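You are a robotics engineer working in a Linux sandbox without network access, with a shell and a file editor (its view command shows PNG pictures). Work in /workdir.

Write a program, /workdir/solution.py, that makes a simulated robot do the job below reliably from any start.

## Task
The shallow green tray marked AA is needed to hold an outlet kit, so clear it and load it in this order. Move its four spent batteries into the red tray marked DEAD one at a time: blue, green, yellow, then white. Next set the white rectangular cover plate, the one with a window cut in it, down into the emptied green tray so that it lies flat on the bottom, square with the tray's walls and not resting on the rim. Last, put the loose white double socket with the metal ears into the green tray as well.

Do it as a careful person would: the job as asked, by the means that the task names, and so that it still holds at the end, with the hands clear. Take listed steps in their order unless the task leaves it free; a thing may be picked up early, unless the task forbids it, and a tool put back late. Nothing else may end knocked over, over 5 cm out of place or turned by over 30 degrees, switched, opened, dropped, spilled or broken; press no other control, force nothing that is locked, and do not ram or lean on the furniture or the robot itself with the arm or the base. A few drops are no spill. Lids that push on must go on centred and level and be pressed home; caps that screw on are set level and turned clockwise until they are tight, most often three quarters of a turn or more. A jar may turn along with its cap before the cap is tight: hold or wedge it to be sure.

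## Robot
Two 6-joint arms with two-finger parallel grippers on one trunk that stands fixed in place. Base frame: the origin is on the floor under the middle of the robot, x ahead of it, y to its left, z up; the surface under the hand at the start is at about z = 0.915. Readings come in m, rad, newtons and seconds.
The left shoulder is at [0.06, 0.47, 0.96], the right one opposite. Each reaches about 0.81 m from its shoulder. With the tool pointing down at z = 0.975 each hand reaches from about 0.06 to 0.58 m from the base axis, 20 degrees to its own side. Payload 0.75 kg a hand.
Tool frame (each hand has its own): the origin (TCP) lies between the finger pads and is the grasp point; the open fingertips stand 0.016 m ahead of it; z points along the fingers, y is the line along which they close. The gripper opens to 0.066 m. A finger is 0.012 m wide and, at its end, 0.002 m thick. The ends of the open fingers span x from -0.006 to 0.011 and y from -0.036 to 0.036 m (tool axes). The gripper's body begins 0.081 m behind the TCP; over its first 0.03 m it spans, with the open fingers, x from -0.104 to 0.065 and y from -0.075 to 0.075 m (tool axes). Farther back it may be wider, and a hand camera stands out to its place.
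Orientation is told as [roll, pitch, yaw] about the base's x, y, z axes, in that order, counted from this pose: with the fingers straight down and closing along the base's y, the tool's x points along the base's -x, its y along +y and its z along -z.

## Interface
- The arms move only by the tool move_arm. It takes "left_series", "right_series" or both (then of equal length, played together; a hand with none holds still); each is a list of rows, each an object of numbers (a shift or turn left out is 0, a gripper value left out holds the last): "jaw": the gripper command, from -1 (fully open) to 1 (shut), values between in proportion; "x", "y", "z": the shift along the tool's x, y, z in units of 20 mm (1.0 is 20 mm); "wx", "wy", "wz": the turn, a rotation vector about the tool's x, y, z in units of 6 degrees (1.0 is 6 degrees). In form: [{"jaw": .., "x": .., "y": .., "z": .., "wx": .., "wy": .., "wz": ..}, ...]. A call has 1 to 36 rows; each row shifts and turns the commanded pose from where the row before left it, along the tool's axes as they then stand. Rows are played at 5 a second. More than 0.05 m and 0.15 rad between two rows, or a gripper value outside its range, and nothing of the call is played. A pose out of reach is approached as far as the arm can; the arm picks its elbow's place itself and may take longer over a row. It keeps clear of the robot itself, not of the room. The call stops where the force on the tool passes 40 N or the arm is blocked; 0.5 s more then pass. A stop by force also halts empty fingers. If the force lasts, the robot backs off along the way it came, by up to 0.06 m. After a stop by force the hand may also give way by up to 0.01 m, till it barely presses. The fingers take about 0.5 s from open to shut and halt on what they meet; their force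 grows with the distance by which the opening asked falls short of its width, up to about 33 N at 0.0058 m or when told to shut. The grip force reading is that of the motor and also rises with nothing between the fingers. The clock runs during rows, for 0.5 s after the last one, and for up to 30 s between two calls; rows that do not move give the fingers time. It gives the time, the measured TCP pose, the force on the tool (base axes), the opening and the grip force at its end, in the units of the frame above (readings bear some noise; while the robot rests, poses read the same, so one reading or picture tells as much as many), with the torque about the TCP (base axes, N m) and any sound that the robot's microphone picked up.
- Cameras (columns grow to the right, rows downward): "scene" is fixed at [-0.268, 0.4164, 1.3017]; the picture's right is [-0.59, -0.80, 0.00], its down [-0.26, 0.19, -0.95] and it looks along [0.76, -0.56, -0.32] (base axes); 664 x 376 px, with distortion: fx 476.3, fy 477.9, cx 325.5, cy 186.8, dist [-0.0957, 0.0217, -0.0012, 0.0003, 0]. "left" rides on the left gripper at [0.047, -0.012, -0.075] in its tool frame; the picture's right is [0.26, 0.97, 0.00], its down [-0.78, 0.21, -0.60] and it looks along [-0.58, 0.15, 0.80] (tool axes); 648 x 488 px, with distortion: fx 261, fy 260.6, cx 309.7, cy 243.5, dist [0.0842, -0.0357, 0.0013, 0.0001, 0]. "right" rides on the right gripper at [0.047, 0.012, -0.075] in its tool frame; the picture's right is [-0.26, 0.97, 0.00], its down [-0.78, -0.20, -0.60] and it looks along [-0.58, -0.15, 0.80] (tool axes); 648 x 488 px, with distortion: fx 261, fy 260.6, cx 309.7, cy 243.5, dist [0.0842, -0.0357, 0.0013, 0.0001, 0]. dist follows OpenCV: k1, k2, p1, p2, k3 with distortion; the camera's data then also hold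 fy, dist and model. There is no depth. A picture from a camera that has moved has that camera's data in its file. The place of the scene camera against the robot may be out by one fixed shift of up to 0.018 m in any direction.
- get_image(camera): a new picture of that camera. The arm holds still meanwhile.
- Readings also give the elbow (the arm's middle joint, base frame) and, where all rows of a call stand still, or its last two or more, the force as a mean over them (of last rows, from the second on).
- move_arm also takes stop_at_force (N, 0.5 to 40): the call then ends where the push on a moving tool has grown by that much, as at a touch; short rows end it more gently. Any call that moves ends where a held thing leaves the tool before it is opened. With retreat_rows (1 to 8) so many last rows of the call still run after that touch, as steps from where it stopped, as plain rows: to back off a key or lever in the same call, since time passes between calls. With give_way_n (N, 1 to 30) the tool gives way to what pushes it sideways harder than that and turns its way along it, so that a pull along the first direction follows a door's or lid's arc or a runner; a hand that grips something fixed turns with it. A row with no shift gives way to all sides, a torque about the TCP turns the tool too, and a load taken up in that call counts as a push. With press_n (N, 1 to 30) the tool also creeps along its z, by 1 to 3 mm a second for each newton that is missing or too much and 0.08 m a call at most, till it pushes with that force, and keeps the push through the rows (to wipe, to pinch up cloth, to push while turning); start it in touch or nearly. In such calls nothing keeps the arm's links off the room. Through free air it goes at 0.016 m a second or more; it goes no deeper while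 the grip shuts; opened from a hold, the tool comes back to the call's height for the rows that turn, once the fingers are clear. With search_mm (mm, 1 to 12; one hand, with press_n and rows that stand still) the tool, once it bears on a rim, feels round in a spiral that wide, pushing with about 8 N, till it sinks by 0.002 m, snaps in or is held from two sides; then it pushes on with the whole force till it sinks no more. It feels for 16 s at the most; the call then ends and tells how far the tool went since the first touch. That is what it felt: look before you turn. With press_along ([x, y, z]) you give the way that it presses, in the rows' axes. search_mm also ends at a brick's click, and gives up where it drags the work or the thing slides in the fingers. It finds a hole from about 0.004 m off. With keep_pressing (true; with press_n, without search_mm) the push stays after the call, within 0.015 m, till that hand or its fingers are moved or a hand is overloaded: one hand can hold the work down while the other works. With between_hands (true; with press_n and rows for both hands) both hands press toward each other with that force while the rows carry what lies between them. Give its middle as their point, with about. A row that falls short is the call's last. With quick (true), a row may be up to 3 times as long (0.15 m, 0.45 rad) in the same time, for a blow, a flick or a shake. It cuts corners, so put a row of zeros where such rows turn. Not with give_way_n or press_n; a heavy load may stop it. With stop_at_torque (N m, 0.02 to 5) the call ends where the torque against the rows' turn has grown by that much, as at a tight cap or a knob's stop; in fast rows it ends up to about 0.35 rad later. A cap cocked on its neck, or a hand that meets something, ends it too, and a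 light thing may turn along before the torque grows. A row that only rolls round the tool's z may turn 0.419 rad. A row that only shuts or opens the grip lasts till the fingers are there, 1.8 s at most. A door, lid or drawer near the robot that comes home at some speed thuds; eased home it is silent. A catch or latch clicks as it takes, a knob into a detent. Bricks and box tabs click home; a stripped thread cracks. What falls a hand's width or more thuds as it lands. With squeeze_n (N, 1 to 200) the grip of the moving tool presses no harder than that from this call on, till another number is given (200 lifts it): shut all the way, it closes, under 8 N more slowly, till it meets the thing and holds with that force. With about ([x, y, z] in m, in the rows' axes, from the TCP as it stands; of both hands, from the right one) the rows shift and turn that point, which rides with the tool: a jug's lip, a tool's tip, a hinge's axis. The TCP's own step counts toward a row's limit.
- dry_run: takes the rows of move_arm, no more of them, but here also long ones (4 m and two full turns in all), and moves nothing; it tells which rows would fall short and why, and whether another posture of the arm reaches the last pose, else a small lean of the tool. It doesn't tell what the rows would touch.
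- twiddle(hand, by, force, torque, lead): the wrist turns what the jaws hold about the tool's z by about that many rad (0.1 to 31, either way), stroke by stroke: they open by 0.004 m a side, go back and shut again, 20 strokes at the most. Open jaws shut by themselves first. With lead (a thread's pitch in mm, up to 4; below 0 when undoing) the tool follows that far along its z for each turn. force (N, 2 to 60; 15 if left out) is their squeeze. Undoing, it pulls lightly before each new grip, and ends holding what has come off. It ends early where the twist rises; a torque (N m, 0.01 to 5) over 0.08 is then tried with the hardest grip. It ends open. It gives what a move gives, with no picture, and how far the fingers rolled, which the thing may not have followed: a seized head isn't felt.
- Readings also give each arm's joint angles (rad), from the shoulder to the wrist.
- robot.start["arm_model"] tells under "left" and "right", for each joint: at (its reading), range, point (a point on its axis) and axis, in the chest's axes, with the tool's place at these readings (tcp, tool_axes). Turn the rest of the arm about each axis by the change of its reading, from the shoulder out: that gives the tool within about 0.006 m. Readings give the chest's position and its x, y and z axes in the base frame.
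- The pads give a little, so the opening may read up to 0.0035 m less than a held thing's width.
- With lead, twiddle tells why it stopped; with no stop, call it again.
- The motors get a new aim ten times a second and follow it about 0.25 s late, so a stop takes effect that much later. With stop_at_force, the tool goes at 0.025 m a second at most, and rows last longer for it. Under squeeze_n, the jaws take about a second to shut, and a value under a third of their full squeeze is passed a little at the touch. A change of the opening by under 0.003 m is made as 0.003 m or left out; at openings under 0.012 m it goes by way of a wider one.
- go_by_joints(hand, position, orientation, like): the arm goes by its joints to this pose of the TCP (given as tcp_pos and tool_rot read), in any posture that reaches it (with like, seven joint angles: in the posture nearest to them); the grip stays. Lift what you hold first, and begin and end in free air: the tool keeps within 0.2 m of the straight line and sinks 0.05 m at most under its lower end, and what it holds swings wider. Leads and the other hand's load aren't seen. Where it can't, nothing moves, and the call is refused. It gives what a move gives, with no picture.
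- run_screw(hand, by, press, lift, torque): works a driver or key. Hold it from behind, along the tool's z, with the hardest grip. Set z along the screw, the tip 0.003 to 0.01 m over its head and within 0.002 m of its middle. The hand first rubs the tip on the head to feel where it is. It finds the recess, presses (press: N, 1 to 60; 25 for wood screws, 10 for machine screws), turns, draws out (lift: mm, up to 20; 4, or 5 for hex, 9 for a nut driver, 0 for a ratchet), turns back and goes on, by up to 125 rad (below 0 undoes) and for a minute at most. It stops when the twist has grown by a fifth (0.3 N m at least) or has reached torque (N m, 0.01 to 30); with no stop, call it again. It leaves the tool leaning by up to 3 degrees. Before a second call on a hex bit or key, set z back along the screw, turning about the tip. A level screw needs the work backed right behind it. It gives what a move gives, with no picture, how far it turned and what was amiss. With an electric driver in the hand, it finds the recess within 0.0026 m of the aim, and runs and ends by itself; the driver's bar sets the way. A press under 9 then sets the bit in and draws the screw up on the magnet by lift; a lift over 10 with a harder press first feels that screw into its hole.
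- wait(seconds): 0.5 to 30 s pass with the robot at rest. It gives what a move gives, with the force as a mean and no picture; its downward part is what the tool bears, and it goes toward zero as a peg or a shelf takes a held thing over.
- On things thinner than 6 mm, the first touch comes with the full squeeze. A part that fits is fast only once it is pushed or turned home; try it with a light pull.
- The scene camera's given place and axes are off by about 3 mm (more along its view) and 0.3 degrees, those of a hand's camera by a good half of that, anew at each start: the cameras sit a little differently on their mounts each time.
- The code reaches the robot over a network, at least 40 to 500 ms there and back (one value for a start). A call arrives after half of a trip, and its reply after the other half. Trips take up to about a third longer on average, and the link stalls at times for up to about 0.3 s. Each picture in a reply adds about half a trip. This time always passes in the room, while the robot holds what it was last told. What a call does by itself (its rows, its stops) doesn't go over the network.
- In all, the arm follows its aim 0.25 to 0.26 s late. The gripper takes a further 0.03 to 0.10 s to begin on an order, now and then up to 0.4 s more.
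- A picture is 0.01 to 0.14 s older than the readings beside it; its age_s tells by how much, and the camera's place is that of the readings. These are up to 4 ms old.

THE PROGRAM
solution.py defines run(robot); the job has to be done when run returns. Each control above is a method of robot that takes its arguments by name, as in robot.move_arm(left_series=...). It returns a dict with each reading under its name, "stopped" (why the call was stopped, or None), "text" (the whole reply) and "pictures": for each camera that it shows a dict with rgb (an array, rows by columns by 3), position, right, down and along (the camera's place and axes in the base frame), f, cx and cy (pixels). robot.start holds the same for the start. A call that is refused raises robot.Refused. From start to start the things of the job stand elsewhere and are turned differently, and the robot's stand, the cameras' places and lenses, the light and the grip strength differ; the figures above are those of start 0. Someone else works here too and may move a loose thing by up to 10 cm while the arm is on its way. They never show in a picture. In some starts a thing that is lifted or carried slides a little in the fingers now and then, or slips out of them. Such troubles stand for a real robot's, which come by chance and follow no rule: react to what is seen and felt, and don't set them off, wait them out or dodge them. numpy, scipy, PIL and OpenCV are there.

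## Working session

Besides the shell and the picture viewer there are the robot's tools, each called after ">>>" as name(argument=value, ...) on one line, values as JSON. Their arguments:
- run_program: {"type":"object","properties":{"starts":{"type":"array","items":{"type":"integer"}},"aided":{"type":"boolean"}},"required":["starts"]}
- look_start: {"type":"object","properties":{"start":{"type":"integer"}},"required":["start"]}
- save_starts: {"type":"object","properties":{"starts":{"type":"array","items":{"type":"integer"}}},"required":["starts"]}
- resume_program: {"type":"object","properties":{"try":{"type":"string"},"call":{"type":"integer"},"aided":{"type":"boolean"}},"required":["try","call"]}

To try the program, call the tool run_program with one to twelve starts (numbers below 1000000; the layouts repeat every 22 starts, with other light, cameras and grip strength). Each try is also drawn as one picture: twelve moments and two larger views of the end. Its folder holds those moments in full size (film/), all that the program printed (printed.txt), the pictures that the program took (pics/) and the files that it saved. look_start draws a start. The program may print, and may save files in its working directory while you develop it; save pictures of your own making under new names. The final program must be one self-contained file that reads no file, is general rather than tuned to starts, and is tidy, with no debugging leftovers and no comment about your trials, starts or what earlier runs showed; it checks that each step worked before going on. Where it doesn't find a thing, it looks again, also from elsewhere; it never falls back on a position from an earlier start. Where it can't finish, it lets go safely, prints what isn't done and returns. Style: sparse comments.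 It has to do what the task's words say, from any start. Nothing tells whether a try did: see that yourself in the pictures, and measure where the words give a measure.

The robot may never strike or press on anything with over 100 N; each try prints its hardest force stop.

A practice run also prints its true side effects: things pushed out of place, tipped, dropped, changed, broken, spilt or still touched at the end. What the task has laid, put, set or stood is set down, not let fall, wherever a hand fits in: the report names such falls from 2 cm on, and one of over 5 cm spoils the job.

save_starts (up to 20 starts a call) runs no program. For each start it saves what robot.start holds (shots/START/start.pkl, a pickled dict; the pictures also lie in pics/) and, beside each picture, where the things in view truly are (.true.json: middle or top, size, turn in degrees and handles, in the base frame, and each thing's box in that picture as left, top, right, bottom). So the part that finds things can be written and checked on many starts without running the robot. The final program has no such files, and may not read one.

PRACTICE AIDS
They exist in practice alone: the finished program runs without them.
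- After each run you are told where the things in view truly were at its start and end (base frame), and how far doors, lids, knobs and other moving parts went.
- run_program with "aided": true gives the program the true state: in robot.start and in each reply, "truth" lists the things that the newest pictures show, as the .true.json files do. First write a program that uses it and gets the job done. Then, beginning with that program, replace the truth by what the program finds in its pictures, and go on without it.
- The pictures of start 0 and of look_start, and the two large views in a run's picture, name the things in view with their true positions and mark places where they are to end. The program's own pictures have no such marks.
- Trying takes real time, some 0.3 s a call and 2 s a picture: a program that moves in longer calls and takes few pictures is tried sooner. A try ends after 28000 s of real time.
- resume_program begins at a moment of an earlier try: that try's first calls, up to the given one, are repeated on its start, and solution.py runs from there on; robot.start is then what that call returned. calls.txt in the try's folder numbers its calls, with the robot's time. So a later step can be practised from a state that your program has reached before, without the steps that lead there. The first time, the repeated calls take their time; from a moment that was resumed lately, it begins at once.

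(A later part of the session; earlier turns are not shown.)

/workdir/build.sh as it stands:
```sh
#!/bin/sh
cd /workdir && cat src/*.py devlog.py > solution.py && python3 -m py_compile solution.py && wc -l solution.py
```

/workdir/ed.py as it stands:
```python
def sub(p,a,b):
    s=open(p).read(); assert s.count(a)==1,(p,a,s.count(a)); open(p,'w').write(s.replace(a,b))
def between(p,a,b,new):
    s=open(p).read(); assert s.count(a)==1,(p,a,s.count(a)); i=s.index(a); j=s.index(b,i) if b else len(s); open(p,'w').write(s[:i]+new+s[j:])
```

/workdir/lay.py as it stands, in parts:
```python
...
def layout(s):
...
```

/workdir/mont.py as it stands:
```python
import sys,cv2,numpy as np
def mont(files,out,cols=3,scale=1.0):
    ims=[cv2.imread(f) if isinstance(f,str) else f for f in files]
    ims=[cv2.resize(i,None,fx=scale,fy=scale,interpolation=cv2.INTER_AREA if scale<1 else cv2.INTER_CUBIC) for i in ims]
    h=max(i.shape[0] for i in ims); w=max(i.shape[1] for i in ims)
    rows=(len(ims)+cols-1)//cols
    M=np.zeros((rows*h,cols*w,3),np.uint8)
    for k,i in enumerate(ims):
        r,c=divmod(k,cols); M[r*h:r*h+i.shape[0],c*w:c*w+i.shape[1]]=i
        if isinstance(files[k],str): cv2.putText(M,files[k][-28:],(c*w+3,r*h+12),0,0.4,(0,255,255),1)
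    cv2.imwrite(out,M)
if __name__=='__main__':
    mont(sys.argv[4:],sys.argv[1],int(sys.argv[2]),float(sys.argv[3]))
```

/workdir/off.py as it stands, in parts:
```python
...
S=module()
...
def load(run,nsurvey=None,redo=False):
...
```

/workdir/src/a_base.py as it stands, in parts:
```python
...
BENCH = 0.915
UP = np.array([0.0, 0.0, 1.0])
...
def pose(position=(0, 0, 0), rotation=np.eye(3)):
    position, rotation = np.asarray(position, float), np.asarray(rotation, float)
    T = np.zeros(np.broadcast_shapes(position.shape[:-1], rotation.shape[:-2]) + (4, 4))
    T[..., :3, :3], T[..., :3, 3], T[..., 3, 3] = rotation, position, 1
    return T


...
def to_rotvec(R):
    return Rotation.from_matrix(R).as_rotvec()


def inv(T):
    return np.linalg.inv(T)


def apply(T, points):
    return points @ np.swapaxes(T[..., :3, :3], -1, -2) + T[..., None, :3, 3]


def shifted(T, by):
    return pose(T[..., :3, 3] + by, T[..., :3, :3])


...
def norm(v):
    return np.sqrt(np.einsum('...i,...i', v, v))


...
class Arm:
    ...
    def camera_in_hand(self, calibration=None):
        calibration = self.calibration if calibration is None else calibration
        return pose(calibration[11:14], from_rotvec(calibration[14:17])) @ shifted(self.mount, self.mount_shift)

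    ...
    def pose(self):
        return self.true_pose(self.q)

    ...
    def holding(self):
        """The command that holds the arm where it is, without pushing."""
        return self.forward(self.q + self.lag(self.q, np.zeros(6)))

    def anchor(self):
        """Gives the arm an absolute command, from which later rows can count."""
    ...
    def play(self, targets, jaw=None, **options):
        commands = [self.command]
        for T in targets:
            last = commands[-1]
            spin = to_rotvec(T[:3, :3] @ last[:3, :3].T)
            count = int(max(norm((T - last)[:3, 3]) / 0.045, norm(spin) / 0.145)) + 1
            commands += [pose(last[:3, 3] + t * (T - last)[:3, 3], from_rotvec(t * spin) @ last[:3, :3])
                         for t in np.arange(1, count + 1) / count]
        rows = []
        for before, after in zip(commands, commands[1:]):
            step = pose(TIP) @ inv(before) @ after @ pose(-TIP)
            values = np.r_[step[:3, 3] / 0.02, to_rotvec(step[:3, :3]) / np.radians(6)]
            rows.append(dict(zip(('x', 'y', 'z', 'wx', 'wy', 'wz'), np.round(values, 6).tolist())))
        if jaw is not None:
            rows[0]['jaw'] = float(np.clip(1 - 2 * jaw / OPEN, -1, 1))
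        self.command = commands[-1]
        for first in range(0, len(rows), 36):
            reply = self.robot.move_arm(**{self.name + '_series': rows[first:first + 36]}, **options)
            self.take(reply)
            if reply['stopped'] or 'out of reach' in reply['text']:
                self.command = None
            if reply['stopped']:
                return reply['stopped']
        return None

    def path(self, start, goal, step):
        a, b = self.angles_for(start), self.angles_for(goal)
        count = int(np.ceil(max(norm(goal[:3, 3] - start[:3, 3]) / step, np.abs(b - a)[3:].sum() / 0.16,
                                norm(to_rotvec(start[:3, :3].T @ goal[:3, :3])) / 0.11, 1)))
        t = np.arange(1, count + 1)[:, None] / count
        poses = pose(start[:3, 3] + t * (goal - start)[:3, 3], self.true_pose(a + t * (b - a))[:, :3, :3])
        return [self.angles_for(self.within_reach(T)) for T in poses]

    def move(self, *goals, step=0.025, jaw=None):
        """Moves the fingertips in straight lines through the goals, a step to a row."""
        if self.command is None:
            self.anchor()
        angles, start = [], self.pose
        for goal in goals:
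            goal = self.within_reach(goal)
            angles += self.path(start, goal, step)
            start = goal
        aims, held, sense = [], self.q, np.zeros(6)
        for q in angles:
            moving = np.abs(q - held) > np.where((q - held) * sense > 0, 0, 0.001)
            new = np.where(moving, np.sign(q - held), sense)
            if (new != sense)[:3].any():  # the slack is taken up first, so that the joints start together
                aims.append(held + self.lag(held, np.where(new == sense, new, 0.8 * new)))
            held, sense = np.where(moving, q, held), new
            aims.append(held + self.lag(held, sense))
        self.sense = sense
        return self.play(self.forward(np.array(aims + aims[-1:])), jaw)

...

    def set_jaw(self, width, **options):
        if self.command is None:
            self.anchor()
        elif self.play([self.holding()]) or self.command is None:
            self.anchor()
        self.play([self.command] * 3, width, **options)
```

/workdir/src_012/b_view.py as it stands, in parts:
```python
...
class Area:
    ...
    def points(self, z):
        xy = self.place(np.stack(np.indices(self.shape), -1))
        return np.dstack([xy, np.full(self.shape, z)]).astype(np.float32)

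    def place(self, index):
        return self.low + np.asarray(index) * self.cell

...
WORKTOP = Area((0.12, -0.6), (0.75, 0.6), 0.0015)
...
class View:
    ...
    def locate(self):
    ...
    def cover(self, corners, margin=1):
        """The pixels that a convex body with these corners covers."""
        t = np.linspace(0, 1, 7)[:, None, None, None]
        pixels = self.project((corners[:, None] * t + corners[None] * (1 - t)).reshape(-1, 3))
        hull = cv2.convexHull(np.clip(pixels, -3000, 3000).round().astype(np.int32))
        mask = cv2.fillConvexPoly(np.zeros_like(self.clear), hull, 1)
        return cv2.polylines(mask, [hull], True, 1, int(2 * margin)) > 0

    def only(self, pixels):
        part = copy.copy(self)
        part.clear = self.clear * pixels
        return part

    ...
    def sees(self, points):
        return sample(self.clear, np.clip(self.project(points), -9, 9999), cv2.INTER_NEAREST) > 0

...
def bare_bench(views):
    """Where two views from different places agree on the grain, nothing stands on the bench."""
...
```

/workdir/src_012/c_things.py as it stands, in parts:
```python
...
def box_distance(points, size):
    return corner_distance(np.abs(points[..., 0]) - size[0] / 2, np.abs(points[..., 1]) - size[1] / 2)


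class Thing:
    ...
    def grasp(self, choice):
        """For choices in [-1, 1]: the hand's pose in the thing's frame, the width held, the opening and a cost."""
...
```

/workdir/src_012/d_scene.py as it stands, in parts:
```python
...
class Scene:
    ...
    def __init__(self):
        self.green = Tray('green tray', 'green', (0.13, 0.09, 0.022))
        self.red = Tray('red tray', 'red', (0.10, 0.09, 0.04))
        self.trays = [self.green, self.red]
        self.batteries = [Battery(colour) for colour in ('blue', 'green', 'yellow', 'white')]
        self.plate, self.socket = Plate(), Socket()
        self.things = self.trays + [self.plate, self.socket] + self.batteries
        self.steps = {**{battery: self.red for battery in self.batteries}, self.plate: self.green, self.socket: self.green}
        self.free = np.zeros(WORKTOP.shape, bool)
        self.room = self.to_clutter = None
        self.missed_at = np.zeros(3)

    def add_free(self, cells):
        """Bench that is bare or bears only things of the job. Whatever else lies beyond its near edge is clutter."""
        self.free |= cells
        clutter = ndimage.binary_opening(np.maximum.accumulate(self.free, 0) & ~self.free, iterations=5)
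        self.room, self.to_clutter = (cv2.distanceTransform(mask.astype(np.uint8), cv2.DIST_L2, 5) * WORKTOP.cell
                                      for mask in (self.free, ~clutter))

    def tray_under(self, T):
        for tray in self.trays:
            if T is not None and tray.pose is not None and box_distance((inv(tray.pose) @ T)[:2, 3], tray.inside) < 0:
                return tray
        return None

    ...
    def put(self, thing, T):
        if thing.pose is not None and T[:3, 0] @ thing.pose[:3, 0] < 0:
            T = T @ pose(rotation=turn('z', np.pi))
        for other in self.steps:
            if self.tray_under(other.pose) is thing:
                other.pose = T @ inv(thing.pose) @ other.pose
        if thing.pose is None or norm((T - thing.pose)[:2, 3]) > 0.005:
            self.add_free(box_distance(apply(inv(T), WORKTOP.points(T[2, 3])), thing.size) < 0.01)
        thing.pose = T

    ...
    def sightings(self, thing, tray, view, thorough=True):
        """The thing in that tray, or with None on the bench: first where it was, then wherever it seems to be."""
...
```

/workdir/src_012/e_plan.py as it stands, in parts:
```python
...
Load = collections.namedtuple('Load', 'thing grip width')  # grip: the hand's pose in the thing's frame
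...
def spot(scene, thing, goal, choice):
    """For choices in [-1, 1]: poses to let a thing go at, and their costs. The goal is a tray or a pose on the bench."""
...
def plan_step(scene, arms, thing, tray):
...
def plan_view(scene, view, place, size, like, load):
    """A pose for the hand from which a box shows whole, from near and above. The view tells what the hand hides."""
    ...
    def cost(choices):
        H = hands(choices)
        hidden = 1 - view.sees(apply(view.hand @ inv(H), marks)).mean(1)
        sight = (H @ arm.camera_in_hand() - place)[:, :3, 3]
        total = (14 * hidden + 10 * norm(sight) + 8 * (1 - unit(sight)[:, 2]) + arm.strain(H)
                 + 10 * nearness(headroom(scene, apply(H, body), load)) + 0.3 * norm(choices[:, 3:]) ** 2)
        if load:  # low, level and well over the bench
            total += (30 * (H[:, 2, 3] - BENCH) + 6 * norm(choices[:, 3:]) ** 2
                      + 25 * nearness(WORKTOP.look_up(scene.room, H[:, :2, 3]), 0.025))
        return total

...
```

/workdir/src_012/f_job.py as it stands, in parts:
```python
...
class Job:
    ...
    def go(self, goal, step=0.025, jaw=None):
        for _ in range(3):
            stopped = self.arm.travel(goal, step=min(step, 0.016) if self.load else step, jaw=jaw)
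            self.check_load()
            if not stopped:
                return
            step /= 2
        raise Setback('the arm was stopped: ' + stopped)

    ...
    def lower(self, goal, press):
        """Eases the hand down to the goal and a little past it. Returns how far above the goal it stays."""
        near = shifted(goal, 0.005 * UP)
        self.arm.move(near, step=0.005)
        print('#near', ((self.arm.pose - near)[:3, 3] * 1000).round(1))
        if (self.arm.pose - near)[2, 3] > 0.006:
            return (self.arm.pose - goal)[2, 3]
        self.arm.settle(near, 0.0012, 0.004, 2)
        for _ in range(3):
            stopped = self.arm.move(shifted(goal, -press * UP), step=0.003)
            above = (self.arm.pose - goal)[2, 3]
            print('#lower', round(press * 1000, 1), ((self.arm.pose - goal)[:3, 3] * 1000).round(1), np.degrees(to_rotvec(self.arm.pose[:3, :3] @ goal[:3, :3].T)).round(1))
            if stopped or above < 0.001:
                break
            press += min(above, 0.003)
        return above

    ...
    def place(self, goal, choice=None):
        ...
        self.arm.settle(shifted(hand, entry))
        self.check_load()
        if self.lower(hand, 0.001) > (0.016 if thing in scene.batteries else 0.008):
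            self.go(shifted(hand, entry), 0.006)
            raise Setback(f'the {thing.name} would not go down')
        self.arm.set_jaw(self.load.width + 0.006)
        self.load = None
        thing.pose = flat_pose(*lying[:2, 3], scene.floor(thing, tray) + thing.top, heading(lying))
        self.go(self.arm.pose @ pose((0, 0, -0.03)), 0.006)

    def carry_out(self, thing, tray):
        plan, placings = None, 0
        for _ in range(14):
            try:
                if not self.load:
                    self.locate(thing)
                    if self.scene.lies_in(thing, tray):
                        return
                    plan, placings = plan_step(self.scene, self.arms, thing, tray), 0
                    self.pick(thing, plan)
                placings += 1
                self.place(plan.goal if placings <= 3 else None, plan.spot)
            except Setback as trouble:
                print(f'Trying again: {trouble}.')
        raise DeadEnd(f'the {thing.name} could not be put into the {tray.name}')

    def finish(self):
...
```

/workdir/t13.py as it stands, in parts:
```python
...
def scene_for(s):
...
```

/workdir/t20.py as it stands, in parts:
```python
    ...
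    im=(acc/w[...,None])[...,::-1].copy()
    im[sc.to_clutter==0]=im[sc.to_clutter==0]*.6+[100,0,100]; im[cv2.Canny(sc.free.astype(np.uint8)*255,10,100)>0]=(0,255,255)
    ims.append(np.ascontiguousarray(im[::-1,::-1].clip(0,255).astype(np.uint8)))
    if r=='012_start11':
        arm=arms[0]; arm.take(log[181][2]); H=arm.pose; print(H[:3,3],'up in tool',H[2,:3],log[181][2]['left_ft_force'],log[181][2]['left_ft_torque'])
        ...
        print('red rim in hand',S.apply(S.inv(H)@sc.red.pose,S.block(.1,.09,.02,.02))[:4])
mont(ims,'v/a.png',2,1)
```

```bash
cd /workdir && python3 - <<'E'
from ed import *
A='src/a_base.py'; F='src/f_job.py'; P='src/e_plan.py'; D='src/d_scene.py'
between(A,"    def set_jaw(self",None,"""    def set_jaw(self, width, **options):
        hold = self.holding()
        self.play([hold])
        self.play([hold] * 3, width, **options)
""")
sub(A,"""        if self.command is None:
            self.anchor()
        angles, start""","""        angles, start""")
sub(A,"""        commands = [self.command]
        for T in targets:""","""        if self.command is None:
            self.anchor()
        commands = [self.command]
        for T in targets:""")
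sub(F,"""        for _ in range(3):
            stopped = self.arm.move(shifted(goal, -press * UP), step=0.003)
            above = (self.arm.pose - goal)[2, 3]
""","""        above = np.inf
        for _ in range(3):
            stopped = self.arm.move(shifted(goal, -press * UP), step=0.003)
            before, above = above, (self.arm.pose - goal)[2, 3]
""")
sub(F,"if stopped or above < 0.001:","if stopped or above < 0.001 or above > before - 0.0006:")
sub(F,"""        self.go(self.arm.pose @ pose((0, 0, -0.03)), 0.006)

""","""        self.go(self.arm.pose @ pose((0, 0, -0.03)), 0.006)
        self.arm.anchor()  # letting go may have shifted the robot's own command

""")
sub(F,"""                print(f'Trying again: {trouble}.')
""","""                print(f'Trying again: {trouble}.')
                self.arm.command = None
""")
E
cat lay.py; python3 - <<'E'
import sys; sys.path.insert(0,'/workdir')
from lay import layout
import collections,numpy as np
d=collections.defaultdict(list)
for s in range(22):
    L=layout(s); bt=[t for t in L['other'] if t['name']=='battery tester']
    for t in L['other']:
        c=t.get('centre') or t.get('top')
        if c is not None: d[(t['name'],tuple(t.get('size',[])))].append(c)
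for k,v in d.items():
    v=np.array(v); print(k,len(v),v.min(0).round(2),v.max(0).round(2))
E
```

```text
import json,pickle,sys,numpy as np
def layout(s):
    T={}
    for c in ['scene','left','right']:
        for t in json.load(open(f'shots/{s}/pics/000_{c}.true.json'))['things']:
            T[(t['name'],tuple(t.get('centre',t.get('top'))))]=t
    L={'bat':[],'other':[]}
    for t in T.values():
        n=t['name']
        if n=='AA battery': L['bat'].append(t)
        elif n=='parts bin' and t['size'][0]==0.1: L['red']=t
        elif n=='parts bin' and t['size'][0]==0.13: L['green']=t
        elif n=='cover plate': L['plate']=t
        elif n=='spare outlet': L['outlet']=t
        else: L['other'].append(t)
    return L
def tilt(p,side):
    r=np.hypot(p[0]-.06,p[1]-side*.47)
    for t in range(0,90):
        a=np.radians(t)
        if np.hypot(r-.21*np.sin(a),.93+.21*np.cos(a)-.96)<.59: return t
    return 99
if __name__=='__main__':
    names={}
    for s in range(22):
        L=layout(s)
        f=lambda t:'%2d/%2d'%(tilt(t['centre'],1),tilt(t['centre'],-1))
        print(s,'bat',[f(b) for b in (L['bat'][0],L['bat'][-1])],*[k+' '+f(L[k]) for k in('red','green','plate','outlet')])
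    for s in range(40):
        for t in layout(s)['other']:
            if 'size' in t: names.setdefault(t['name'],[]).append((s,t.get('centre'),t['size'],t['yaw']))
    for n,v in names.items(): print(n,len(v),v[0])
    print([(v[0],v[1][:2]) for v in names['battery tester']])
('aa bin', (0.114, 0.074)) 20 [ 0.38 -0.22  0.92] [0.49 0.12 0.92]
('wiring box', (0.057, 0.095, 0.07)) 16 [0.54 0.05 0.95] [0.59 0.3  0.95]
('battery tester slider', ()) 20 [ 0.57 -0.11  0.94] [0.67 0.14 0.94]
('voltage pen', (0.15, 0.02, 0.02)) 18 [0.53 0.21 0.92] [0.63 0.41 0.92]
('battery tester', (0.13, 0.075, 0.03)) 16 [ 0.58 -0.07  0.93] [0.63 0.18 0.93]
('warm white light bulb', (0.06, 0.057, 0.106)) 2 [ 0.66 -0.49  0.94] [ 0.66 -0.49  0.94]
('splicing stand', (0.13, 0.05, 0.034)) 5 [ 0.56 -0.39  0.93] [ 0.61 -0.24  0.93]
('voltage pen power key', ()) 12 [0.52 0.26 0.94] [0.57 0.41 0.94]
('nine volt battery', (0.048, 0.026, 0.017)) 20 [ 0.53 -0.34  0.92] [ 0.63 -0.09  0.92]
('outlet tester', (0.036, 0.036, 0.079)) 20 [ 0.53 -0.22  0.93] [0.63 0.03 0.93]
('smoke alarm test button', ()) 5 [ 0.62 -0.28  0.94] [ 0.67 -0.13  0.94]
('battery pack', (0.115, 0.07, 0.052)) 6 [0.56 0.45 0.94] [0.66 0.45 0.94]
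('shade carton', (0.2, 0.17, 0.3)) 6 [0.61 0.74 1.06] [0.71 0.74 1.06]
('plaid scarf', ()) 6 [0.61 0.74 1.09] [0.71 0.74 1.09]
('parts bin', (0.15, 0.15, 0.03)) 1 [ 0.66 -0.52  0.93] [ 0.66 -0.52  0.93]
```

```bash
cd /workdir && cat > t23.py <<'E'
from off import *
from scipy import ndimage
for r in sys.argv[1:]:
    arms,views,log=load(r); sc=S.Scene(); sc.add_free(S.bare_bench(views[:16]))
    for thing in sc.things[:4]:
        found=[s for v in views[:16] for s in sc.sightings(thing,None,v,False) if s.score>.3]
        if found: sc.put(thing,max(found,key=lambda s:s.score).pose)
    pickle.dump((sc.free,[t.pose for t in sc.things[:4]]),open(f'runs/{r}/free.pkl','wb'))
    lab,n=ndimage.label(np.maximum.accumulate(sc.free,0)&~sc.free)
    out=[]
    for k in range(1,n+1):
        c=np.argwhere(lab==k); p=S.WORKTOP.place(c.mean(0))
        if .25<p[0]<.66 and abs(p[1])<.4 and len(c)>40: out.append('%.0f@%.2f,%.2f'%(len(c)*.0225,*p))
    print(r,out)
E
OMP_NUM_THREADS=1 python3 t23.py $(ls runs | grep '^012_')
```

```text
cal 0.29870542404108874
012_start10 ['2@0.31,0.09', '29@0.37,-0.36', '5@0.37,0.35', '14@0.44,0.34', '4@0.54,0.00', '2118@0.66,-0.00', '2@0.55,0.06']
012_start11 ['4@0.27,-0.07', '8@0.33,-0.11', '3@0.38,-0.33', '1@0.38,-0.36', '2@0.40,0.12', '2201@0.65,-0.00', '54@0.54,0.22', '21@0.54,-0.35', '3@0.54,0.13']
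cal 0.18302255677361987
012_start12 ['14@0.31,0.13', '2@0.29,0.06', '1@0.28,-0.15', '3@0.29,-0.10', '3@0.30,0.16', '3@0.32,-0.16', '16@0.38,0.27', '13@0.37,-0.36', '4@0.45,0.00', '2246@0.65,-0.00', '44@0.55,-0.12', '1@0.64,0.04']
cal 0.22614608763827823
012_start13 ['1@0.27,0.15', '7@0.32,-0.13', '2@0.34,-0.07', '11@0.37,-0.35', '1@0.37,0.33', '2252@0.64,-0.03', '60@0.54,0.21', '2@0.55,0.33', '3@0.64,-0.05']
012_start14 ['5@0.37,-0.36', '3@0.37,0.35', '5@0.42,0.17', '1@0.49,-0.02', '2097@0.66,-0.01', '12@0.57,-0.09']
cal 0.17277477944489786
012_start15 ['2@0.27,0.04', '1@0.31,0.09', '1@0.34,0.09', '4@0.38,-0.36', '1@0.37,0.34', '3@0.41,0.18', '1@0.51,-0.12', '3@0.53,-0.05']
012_start21 ['7@0.37,-0.37', '3@0.41,0.21', '1@0.42,0.01', '7@0.49,-0.30', '4@0.52,-0.23']
012_start4 ['2@0.26,-0.38', '8@0.29,0.12', '6@0.31,0.26', '5@0.32,-0.24', '2@0.32,-0.32', '6@0.38,-0.31', '1@0.37,0.36', '1@0.46,0.05', '2222@0.65,0.01', '47@0.55,-0.12', '1@0.61,-0.18', '1@0.63,-0.15']
```

```bash
cd /workdir && python3 - <<'E'
from ed import *
D='src/d_scene.py'
between(D,"    def add_free(self","    def tray_under","""    def add_free(self, cells, shaded=False):
        \"\"\"Bench that is bare or bears things of the job. The rest is clutter, unless those things merely hide it.\"\"\"
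        self.free, self.shaded = self.free | cells, self.shaded | shaded
        bench = np.maximum.accumulate(self.free, 0)
        unknown = ndimage.binary_opening(bench & ~self.free, iterations=5)
        clutter = ndimage.binary_propagation(ndimage.binary_erosion(unknown & ~self.shaded, iterations=4), mask=unknown)
        self.room, self.to_clutter = (cv2.distanceTransform(mask.astype(np.uint8), cv2.DIST_L2, 5) * WORKTOP.cell
                                      for mask in (bench & ~clutter, ~clutter))

""")
sub(D,"        self.free = np.zeros(WORKTOP.shape, bool)\n","        self.free = self.shaded = np.zeros(WORKTOP.shape, bool)\n")
sub(D,"""            self.add_free(box_distance(apply(inv(T), WORKTOP.points(T[2, 3])), thing.size) < 0.01)
""","""            distance = box_distance(apply(inv(T), WORKTOP.points(T[2, 3])), thing.size)
            self.add_free(distance < 0.01, distance < 0.03)
""")
sub('t20.py',"im[cv2.Canny(sc.free.astype(np.uint8)*255,10,100)>0]","im[cv2.Canny((sc.room>0).astype(np.uint8)*255,10,100)>0]")
between('t20.py',"    if r=='012_start11':","mont(ims","")
E
OMP_NUM_THREADS=1 python3 t20.py 012_start11 012_start12 012_start14 012_start21 012_start4 012_start15 && echo ok
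```

```text
ok
```

View /workdir/v/a.png

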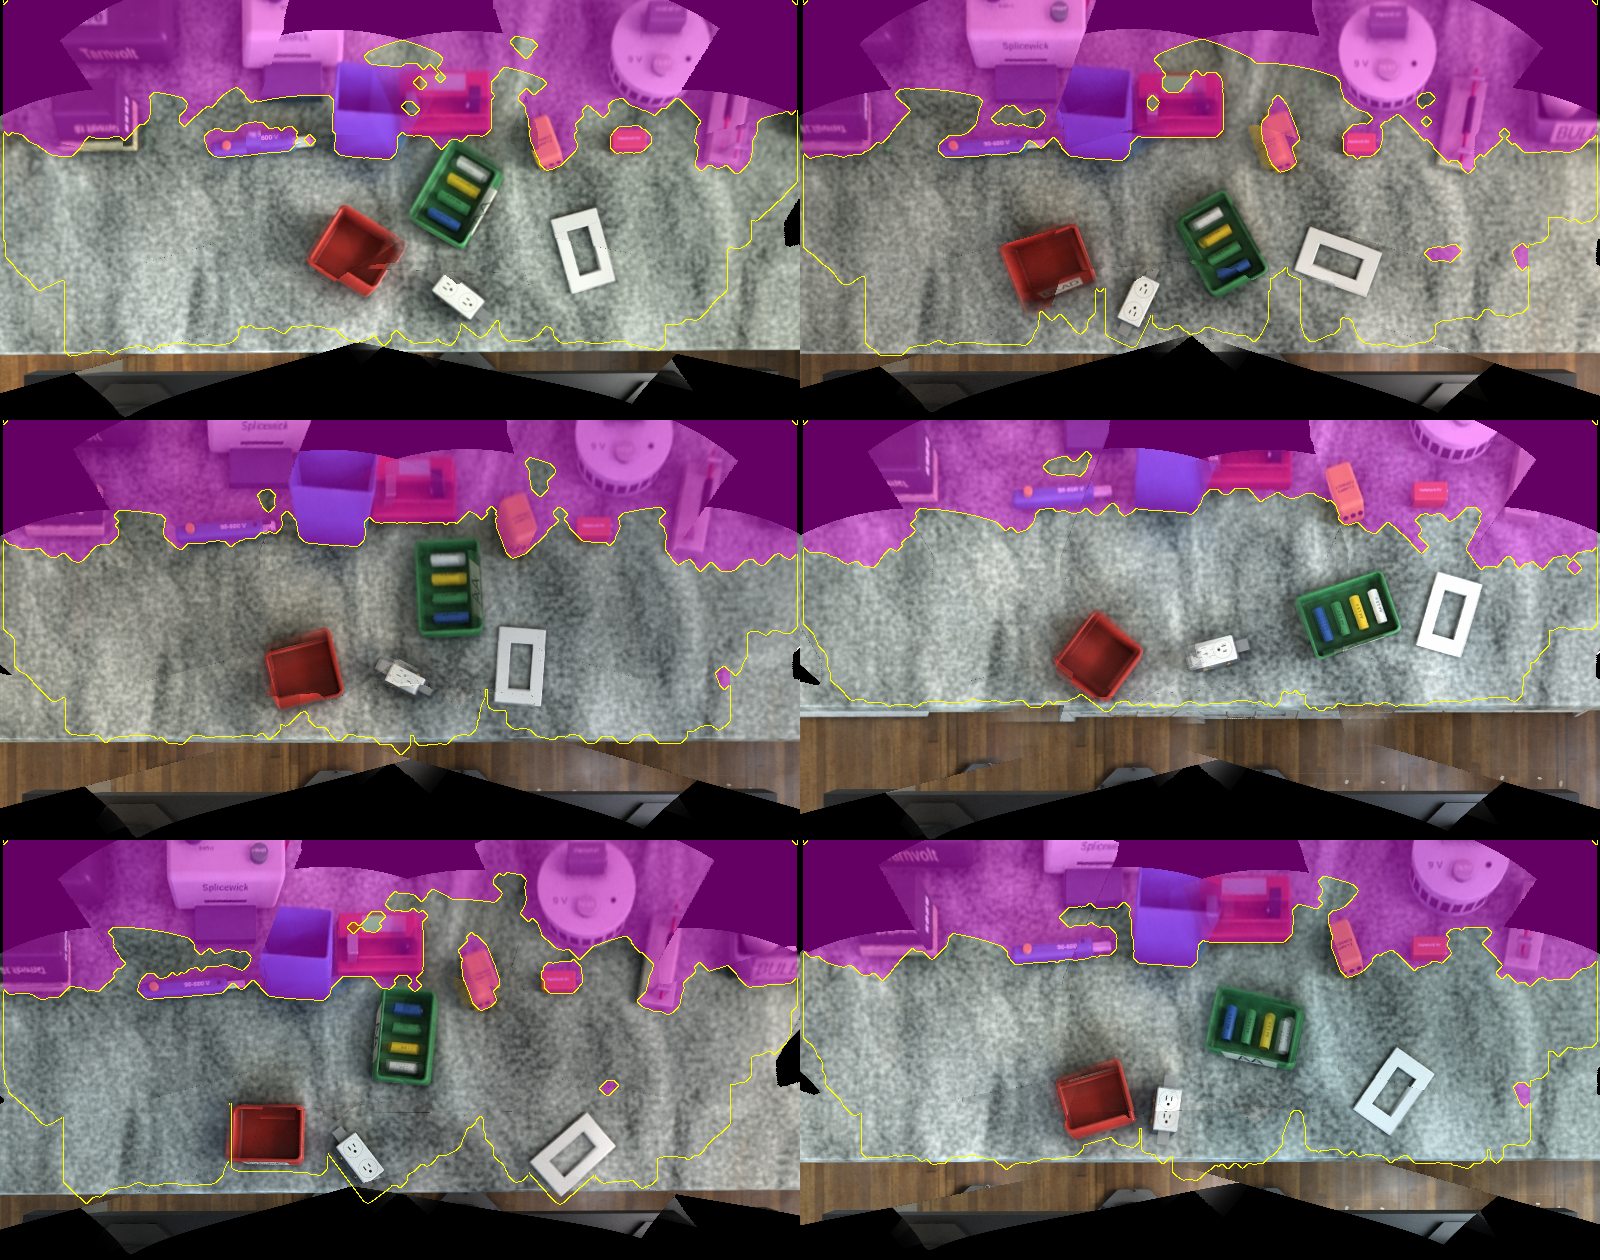

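```bash
cd /workdir && python3 - <<'E'
from ed import *
D='src/d_scene.py'; P='src/e_plan.py'
sub(D,"bench = np.maximum.accumulate(self.free, 0)\n","bench = np.indices(WORKTOP.shape)[0] >= ndimage.percentile_filter(self.free.argmax(0), 35, 300)\n")
sub(D,"ndimage.binary_erosion(unknown & ~self.shaded, iterations=4)","ndimage.binary_erosion(unknown, iterations=9) & ~self.shaded")
sub(P,"total += (30 * (H[:, 2, 3] - BENCH) + 6","total += (((H[:, 2, 3] - BENCH - 0.04) / 0.02) ** 2 + 6")
E
cat > t24.py <<'E'
from off import *
ims=[]
for f in sorted(glob.glob('runs/012*/free.pkl')):
    free,poses=pickle.load(open(f,'rb')); sc=S.Scene(); sc.add_free(free)
    for t,T in zip(sc.things,poses):
        if T is not None: sc.put(t,T)
    im=np.zeros(free.shape+(3,),np.uint8); im[sc.room>0]=90; im[sc.free]+=90; im[sc.to_clutter==0]=(160,0,160); ims.append(np.ascontiguousarray(im[::-2,::-2]))
mont(ims,'v/a.png',3,1)
E
OMP_NUM_THREADS=1 python3 t24.py && echo ok
```

```text
ok
```

View /workdir/v/a.png

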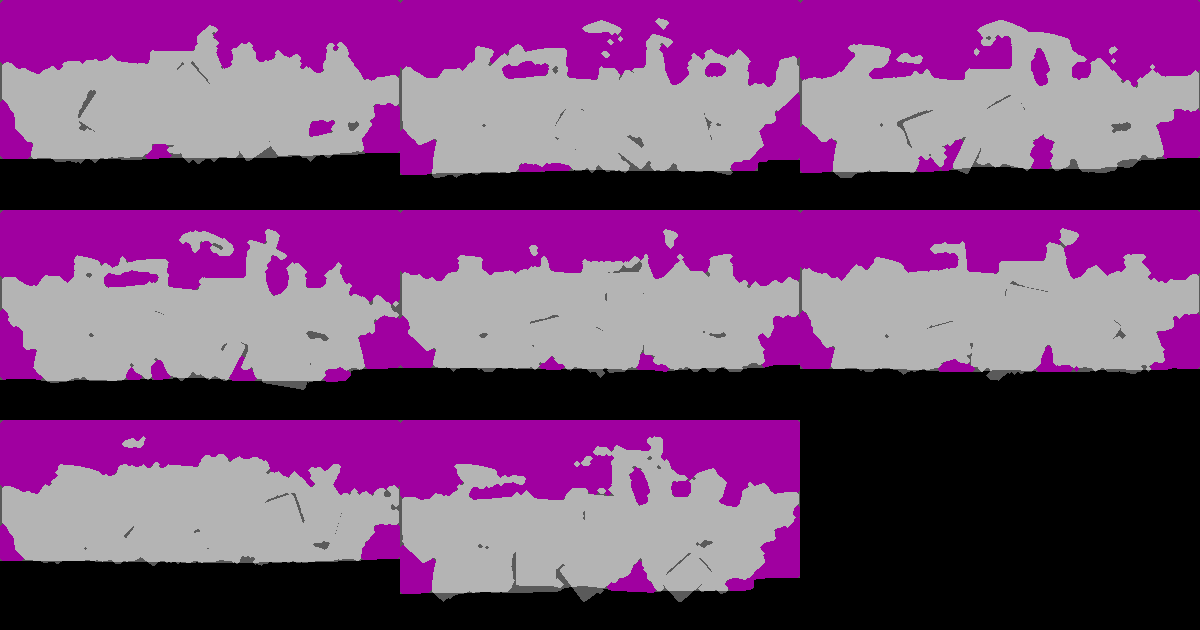

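```bash
cd /workdir && python3 - <<'E'
from ed import *
D='src/d_scene.py'
sub(D,"binary_opening(bench & ~self.free, iterations=5)","binary_opening(np.maximum.accumulate(self.free, 0) & ~self.free, iterations=5)")
E
cat > t25.py <<'E'
from t13 import *
import copy
arms0,views,log=load('012_start14')
for s in map(int,sys.argv[1:]):
    sc,arms=scene_for(s); arms=arms0
    for th in (sc.batteries[0],sc.plate,sc.socket):
        tray=sc.steps[th]
        if th is sc.plate:
            for b in sc.batteries: b.pose=None
        p=S.plan_step(sc,arms,th,tray)
        if p.goal is not tray: continue
        grip,w,o,_=(v[0] for v in th.grasp(p.grasp)); ld=S.Load(th,grip,w)
        v=copy.copy([v for v in views if v.arm is p.arm][0]); v.width=w; v.locate()
        v=v.only(~v.cover(S.apply(v.hand@S.inv(grip),th.surface),4))
        like=S.spot(sc,th,tray,p.spot)[0][0]@grip
        c,H=S.plan_view(sc,v,tray.pose,tray.size,like,ld)
        rim=S.apply(tray.pose,tray.surface)
        print(s,th.name,p.arm.name,'cost %.1f'%c,'h %.3f'%(H[2,3]-S.BENCH),'seen %.2f'%v.sees(S.apply(v.hand@S.inv(H),rim)).mean(),'offset',(H-tray.pose)[:2,3],'cam',((H@p.arm.camera_in_hand())-tray.pose)[:3,3],'turn %.0f'%np.degrees(S.norm(S.to_rotvec(H[:3,:3]@like[:3,:3].T))))
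E
OMP_NUM_THREADS=1 python3 t25.py 0 4 11 14 16 17
```

```text
0 blue battery left cost 8.9 h 0.059 seen 0.40 offset [ 0.03 -0.02] cam [-0.02  0.02  0.12] turn 14
0 cover plate right cost 10.2 h 0.063 seen 0.83 offset [-0.04 -0.12] cam [-0.14 -0.13  0.1 ] turn 24
0 socket left cost 12.1 h 0.059 seen 0.54 offset [-0.08  0.06] cam [-0.12  0.05  0.14] turn 7
4 blue battery left cost 6.6 h 0.059 seen 0.77 offset [ 0.01 -0.02] cam [-0.01 -0.02  0.14] turn 21
4 cover plate right cost 9.2 h 0.061 seen 0.83 offset [-0.11 -0.05] cam [-0.12 -0.08  0.15] turn 36
4 socket right cost 12.2 h 0.054 seen 0.35 offset [-0.03 -0.06] cam [-0.09 -0.06  0.13] turn 10
11 blue battery right cost 8.6 h 0.059 seen 0.58 offset [ 0. -0.] cam [-0.04 -0.02  0.13] turn 9
11 cover plate right cost 11.1 h 0.056 seen 0.44 offset [-0.06 -0.06] cam [-0.08 -0.02  0.14] turn 20
11 socket right cost 9.6 h 0.056 seen 0.88 offset [-0.13  0.11] cam [-0.15  0.12  0.14] turn 22
14 cover plate right cost 11.2 h 0.058 seen 0.54 offset [-0.06 -0.08] cam [-0.1  -0.05  0.13] turn 33
14 socket right cost 11.2 h 0.059 seen 0.77 offset [-0.11  0.06] cam [-0.17  0.02  0.12] turn 46
16 blue battery left cost 6.0 h 0.056 seen 0.79 offset [-0.01 -0.01] cam [-0.03  0.01  0.13] turn 30
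16 socket left cost 8.8 h 0.053 seen 0.90 offset [-0.12  0.13] cam [-0.15  0.17  0.13] turn 16
17 cover plate right cost 9.5 h 0.061 seen 0.69 offset [-0.11 -0.01] cam [-0.13 -0.06  0.14] turn 18
17 socket right cost 8.0 h 0.053 seen 1.00 offset [-0.04 -0.19] cam [-0.06 -0.23  0.14] turn 7
```

```bash
cd /workdir && python3 - <<'E'
from ed import *
sub('src/e_plan.py',"BENCH - 0.04) / 0.02) ** 2","BENCH - 0.05) / 0.02) ** 2")
E
grep -n "maximum.accumulate\|percentile_filter" src/d_scene.py; ./build.sh && python3 -c "import solution" && echo built
```

```text
23:        bench = np.indices(WORKTOP.shape)[0] >= ndimage.percentile_filter(self.free.argmax(0), 35, 300)
24:        unknown = ndimage.binary_opening(np.maximum.accumulate(self.free, 0) & ~self.free, iterations=5)
1459 solution.py
built
```

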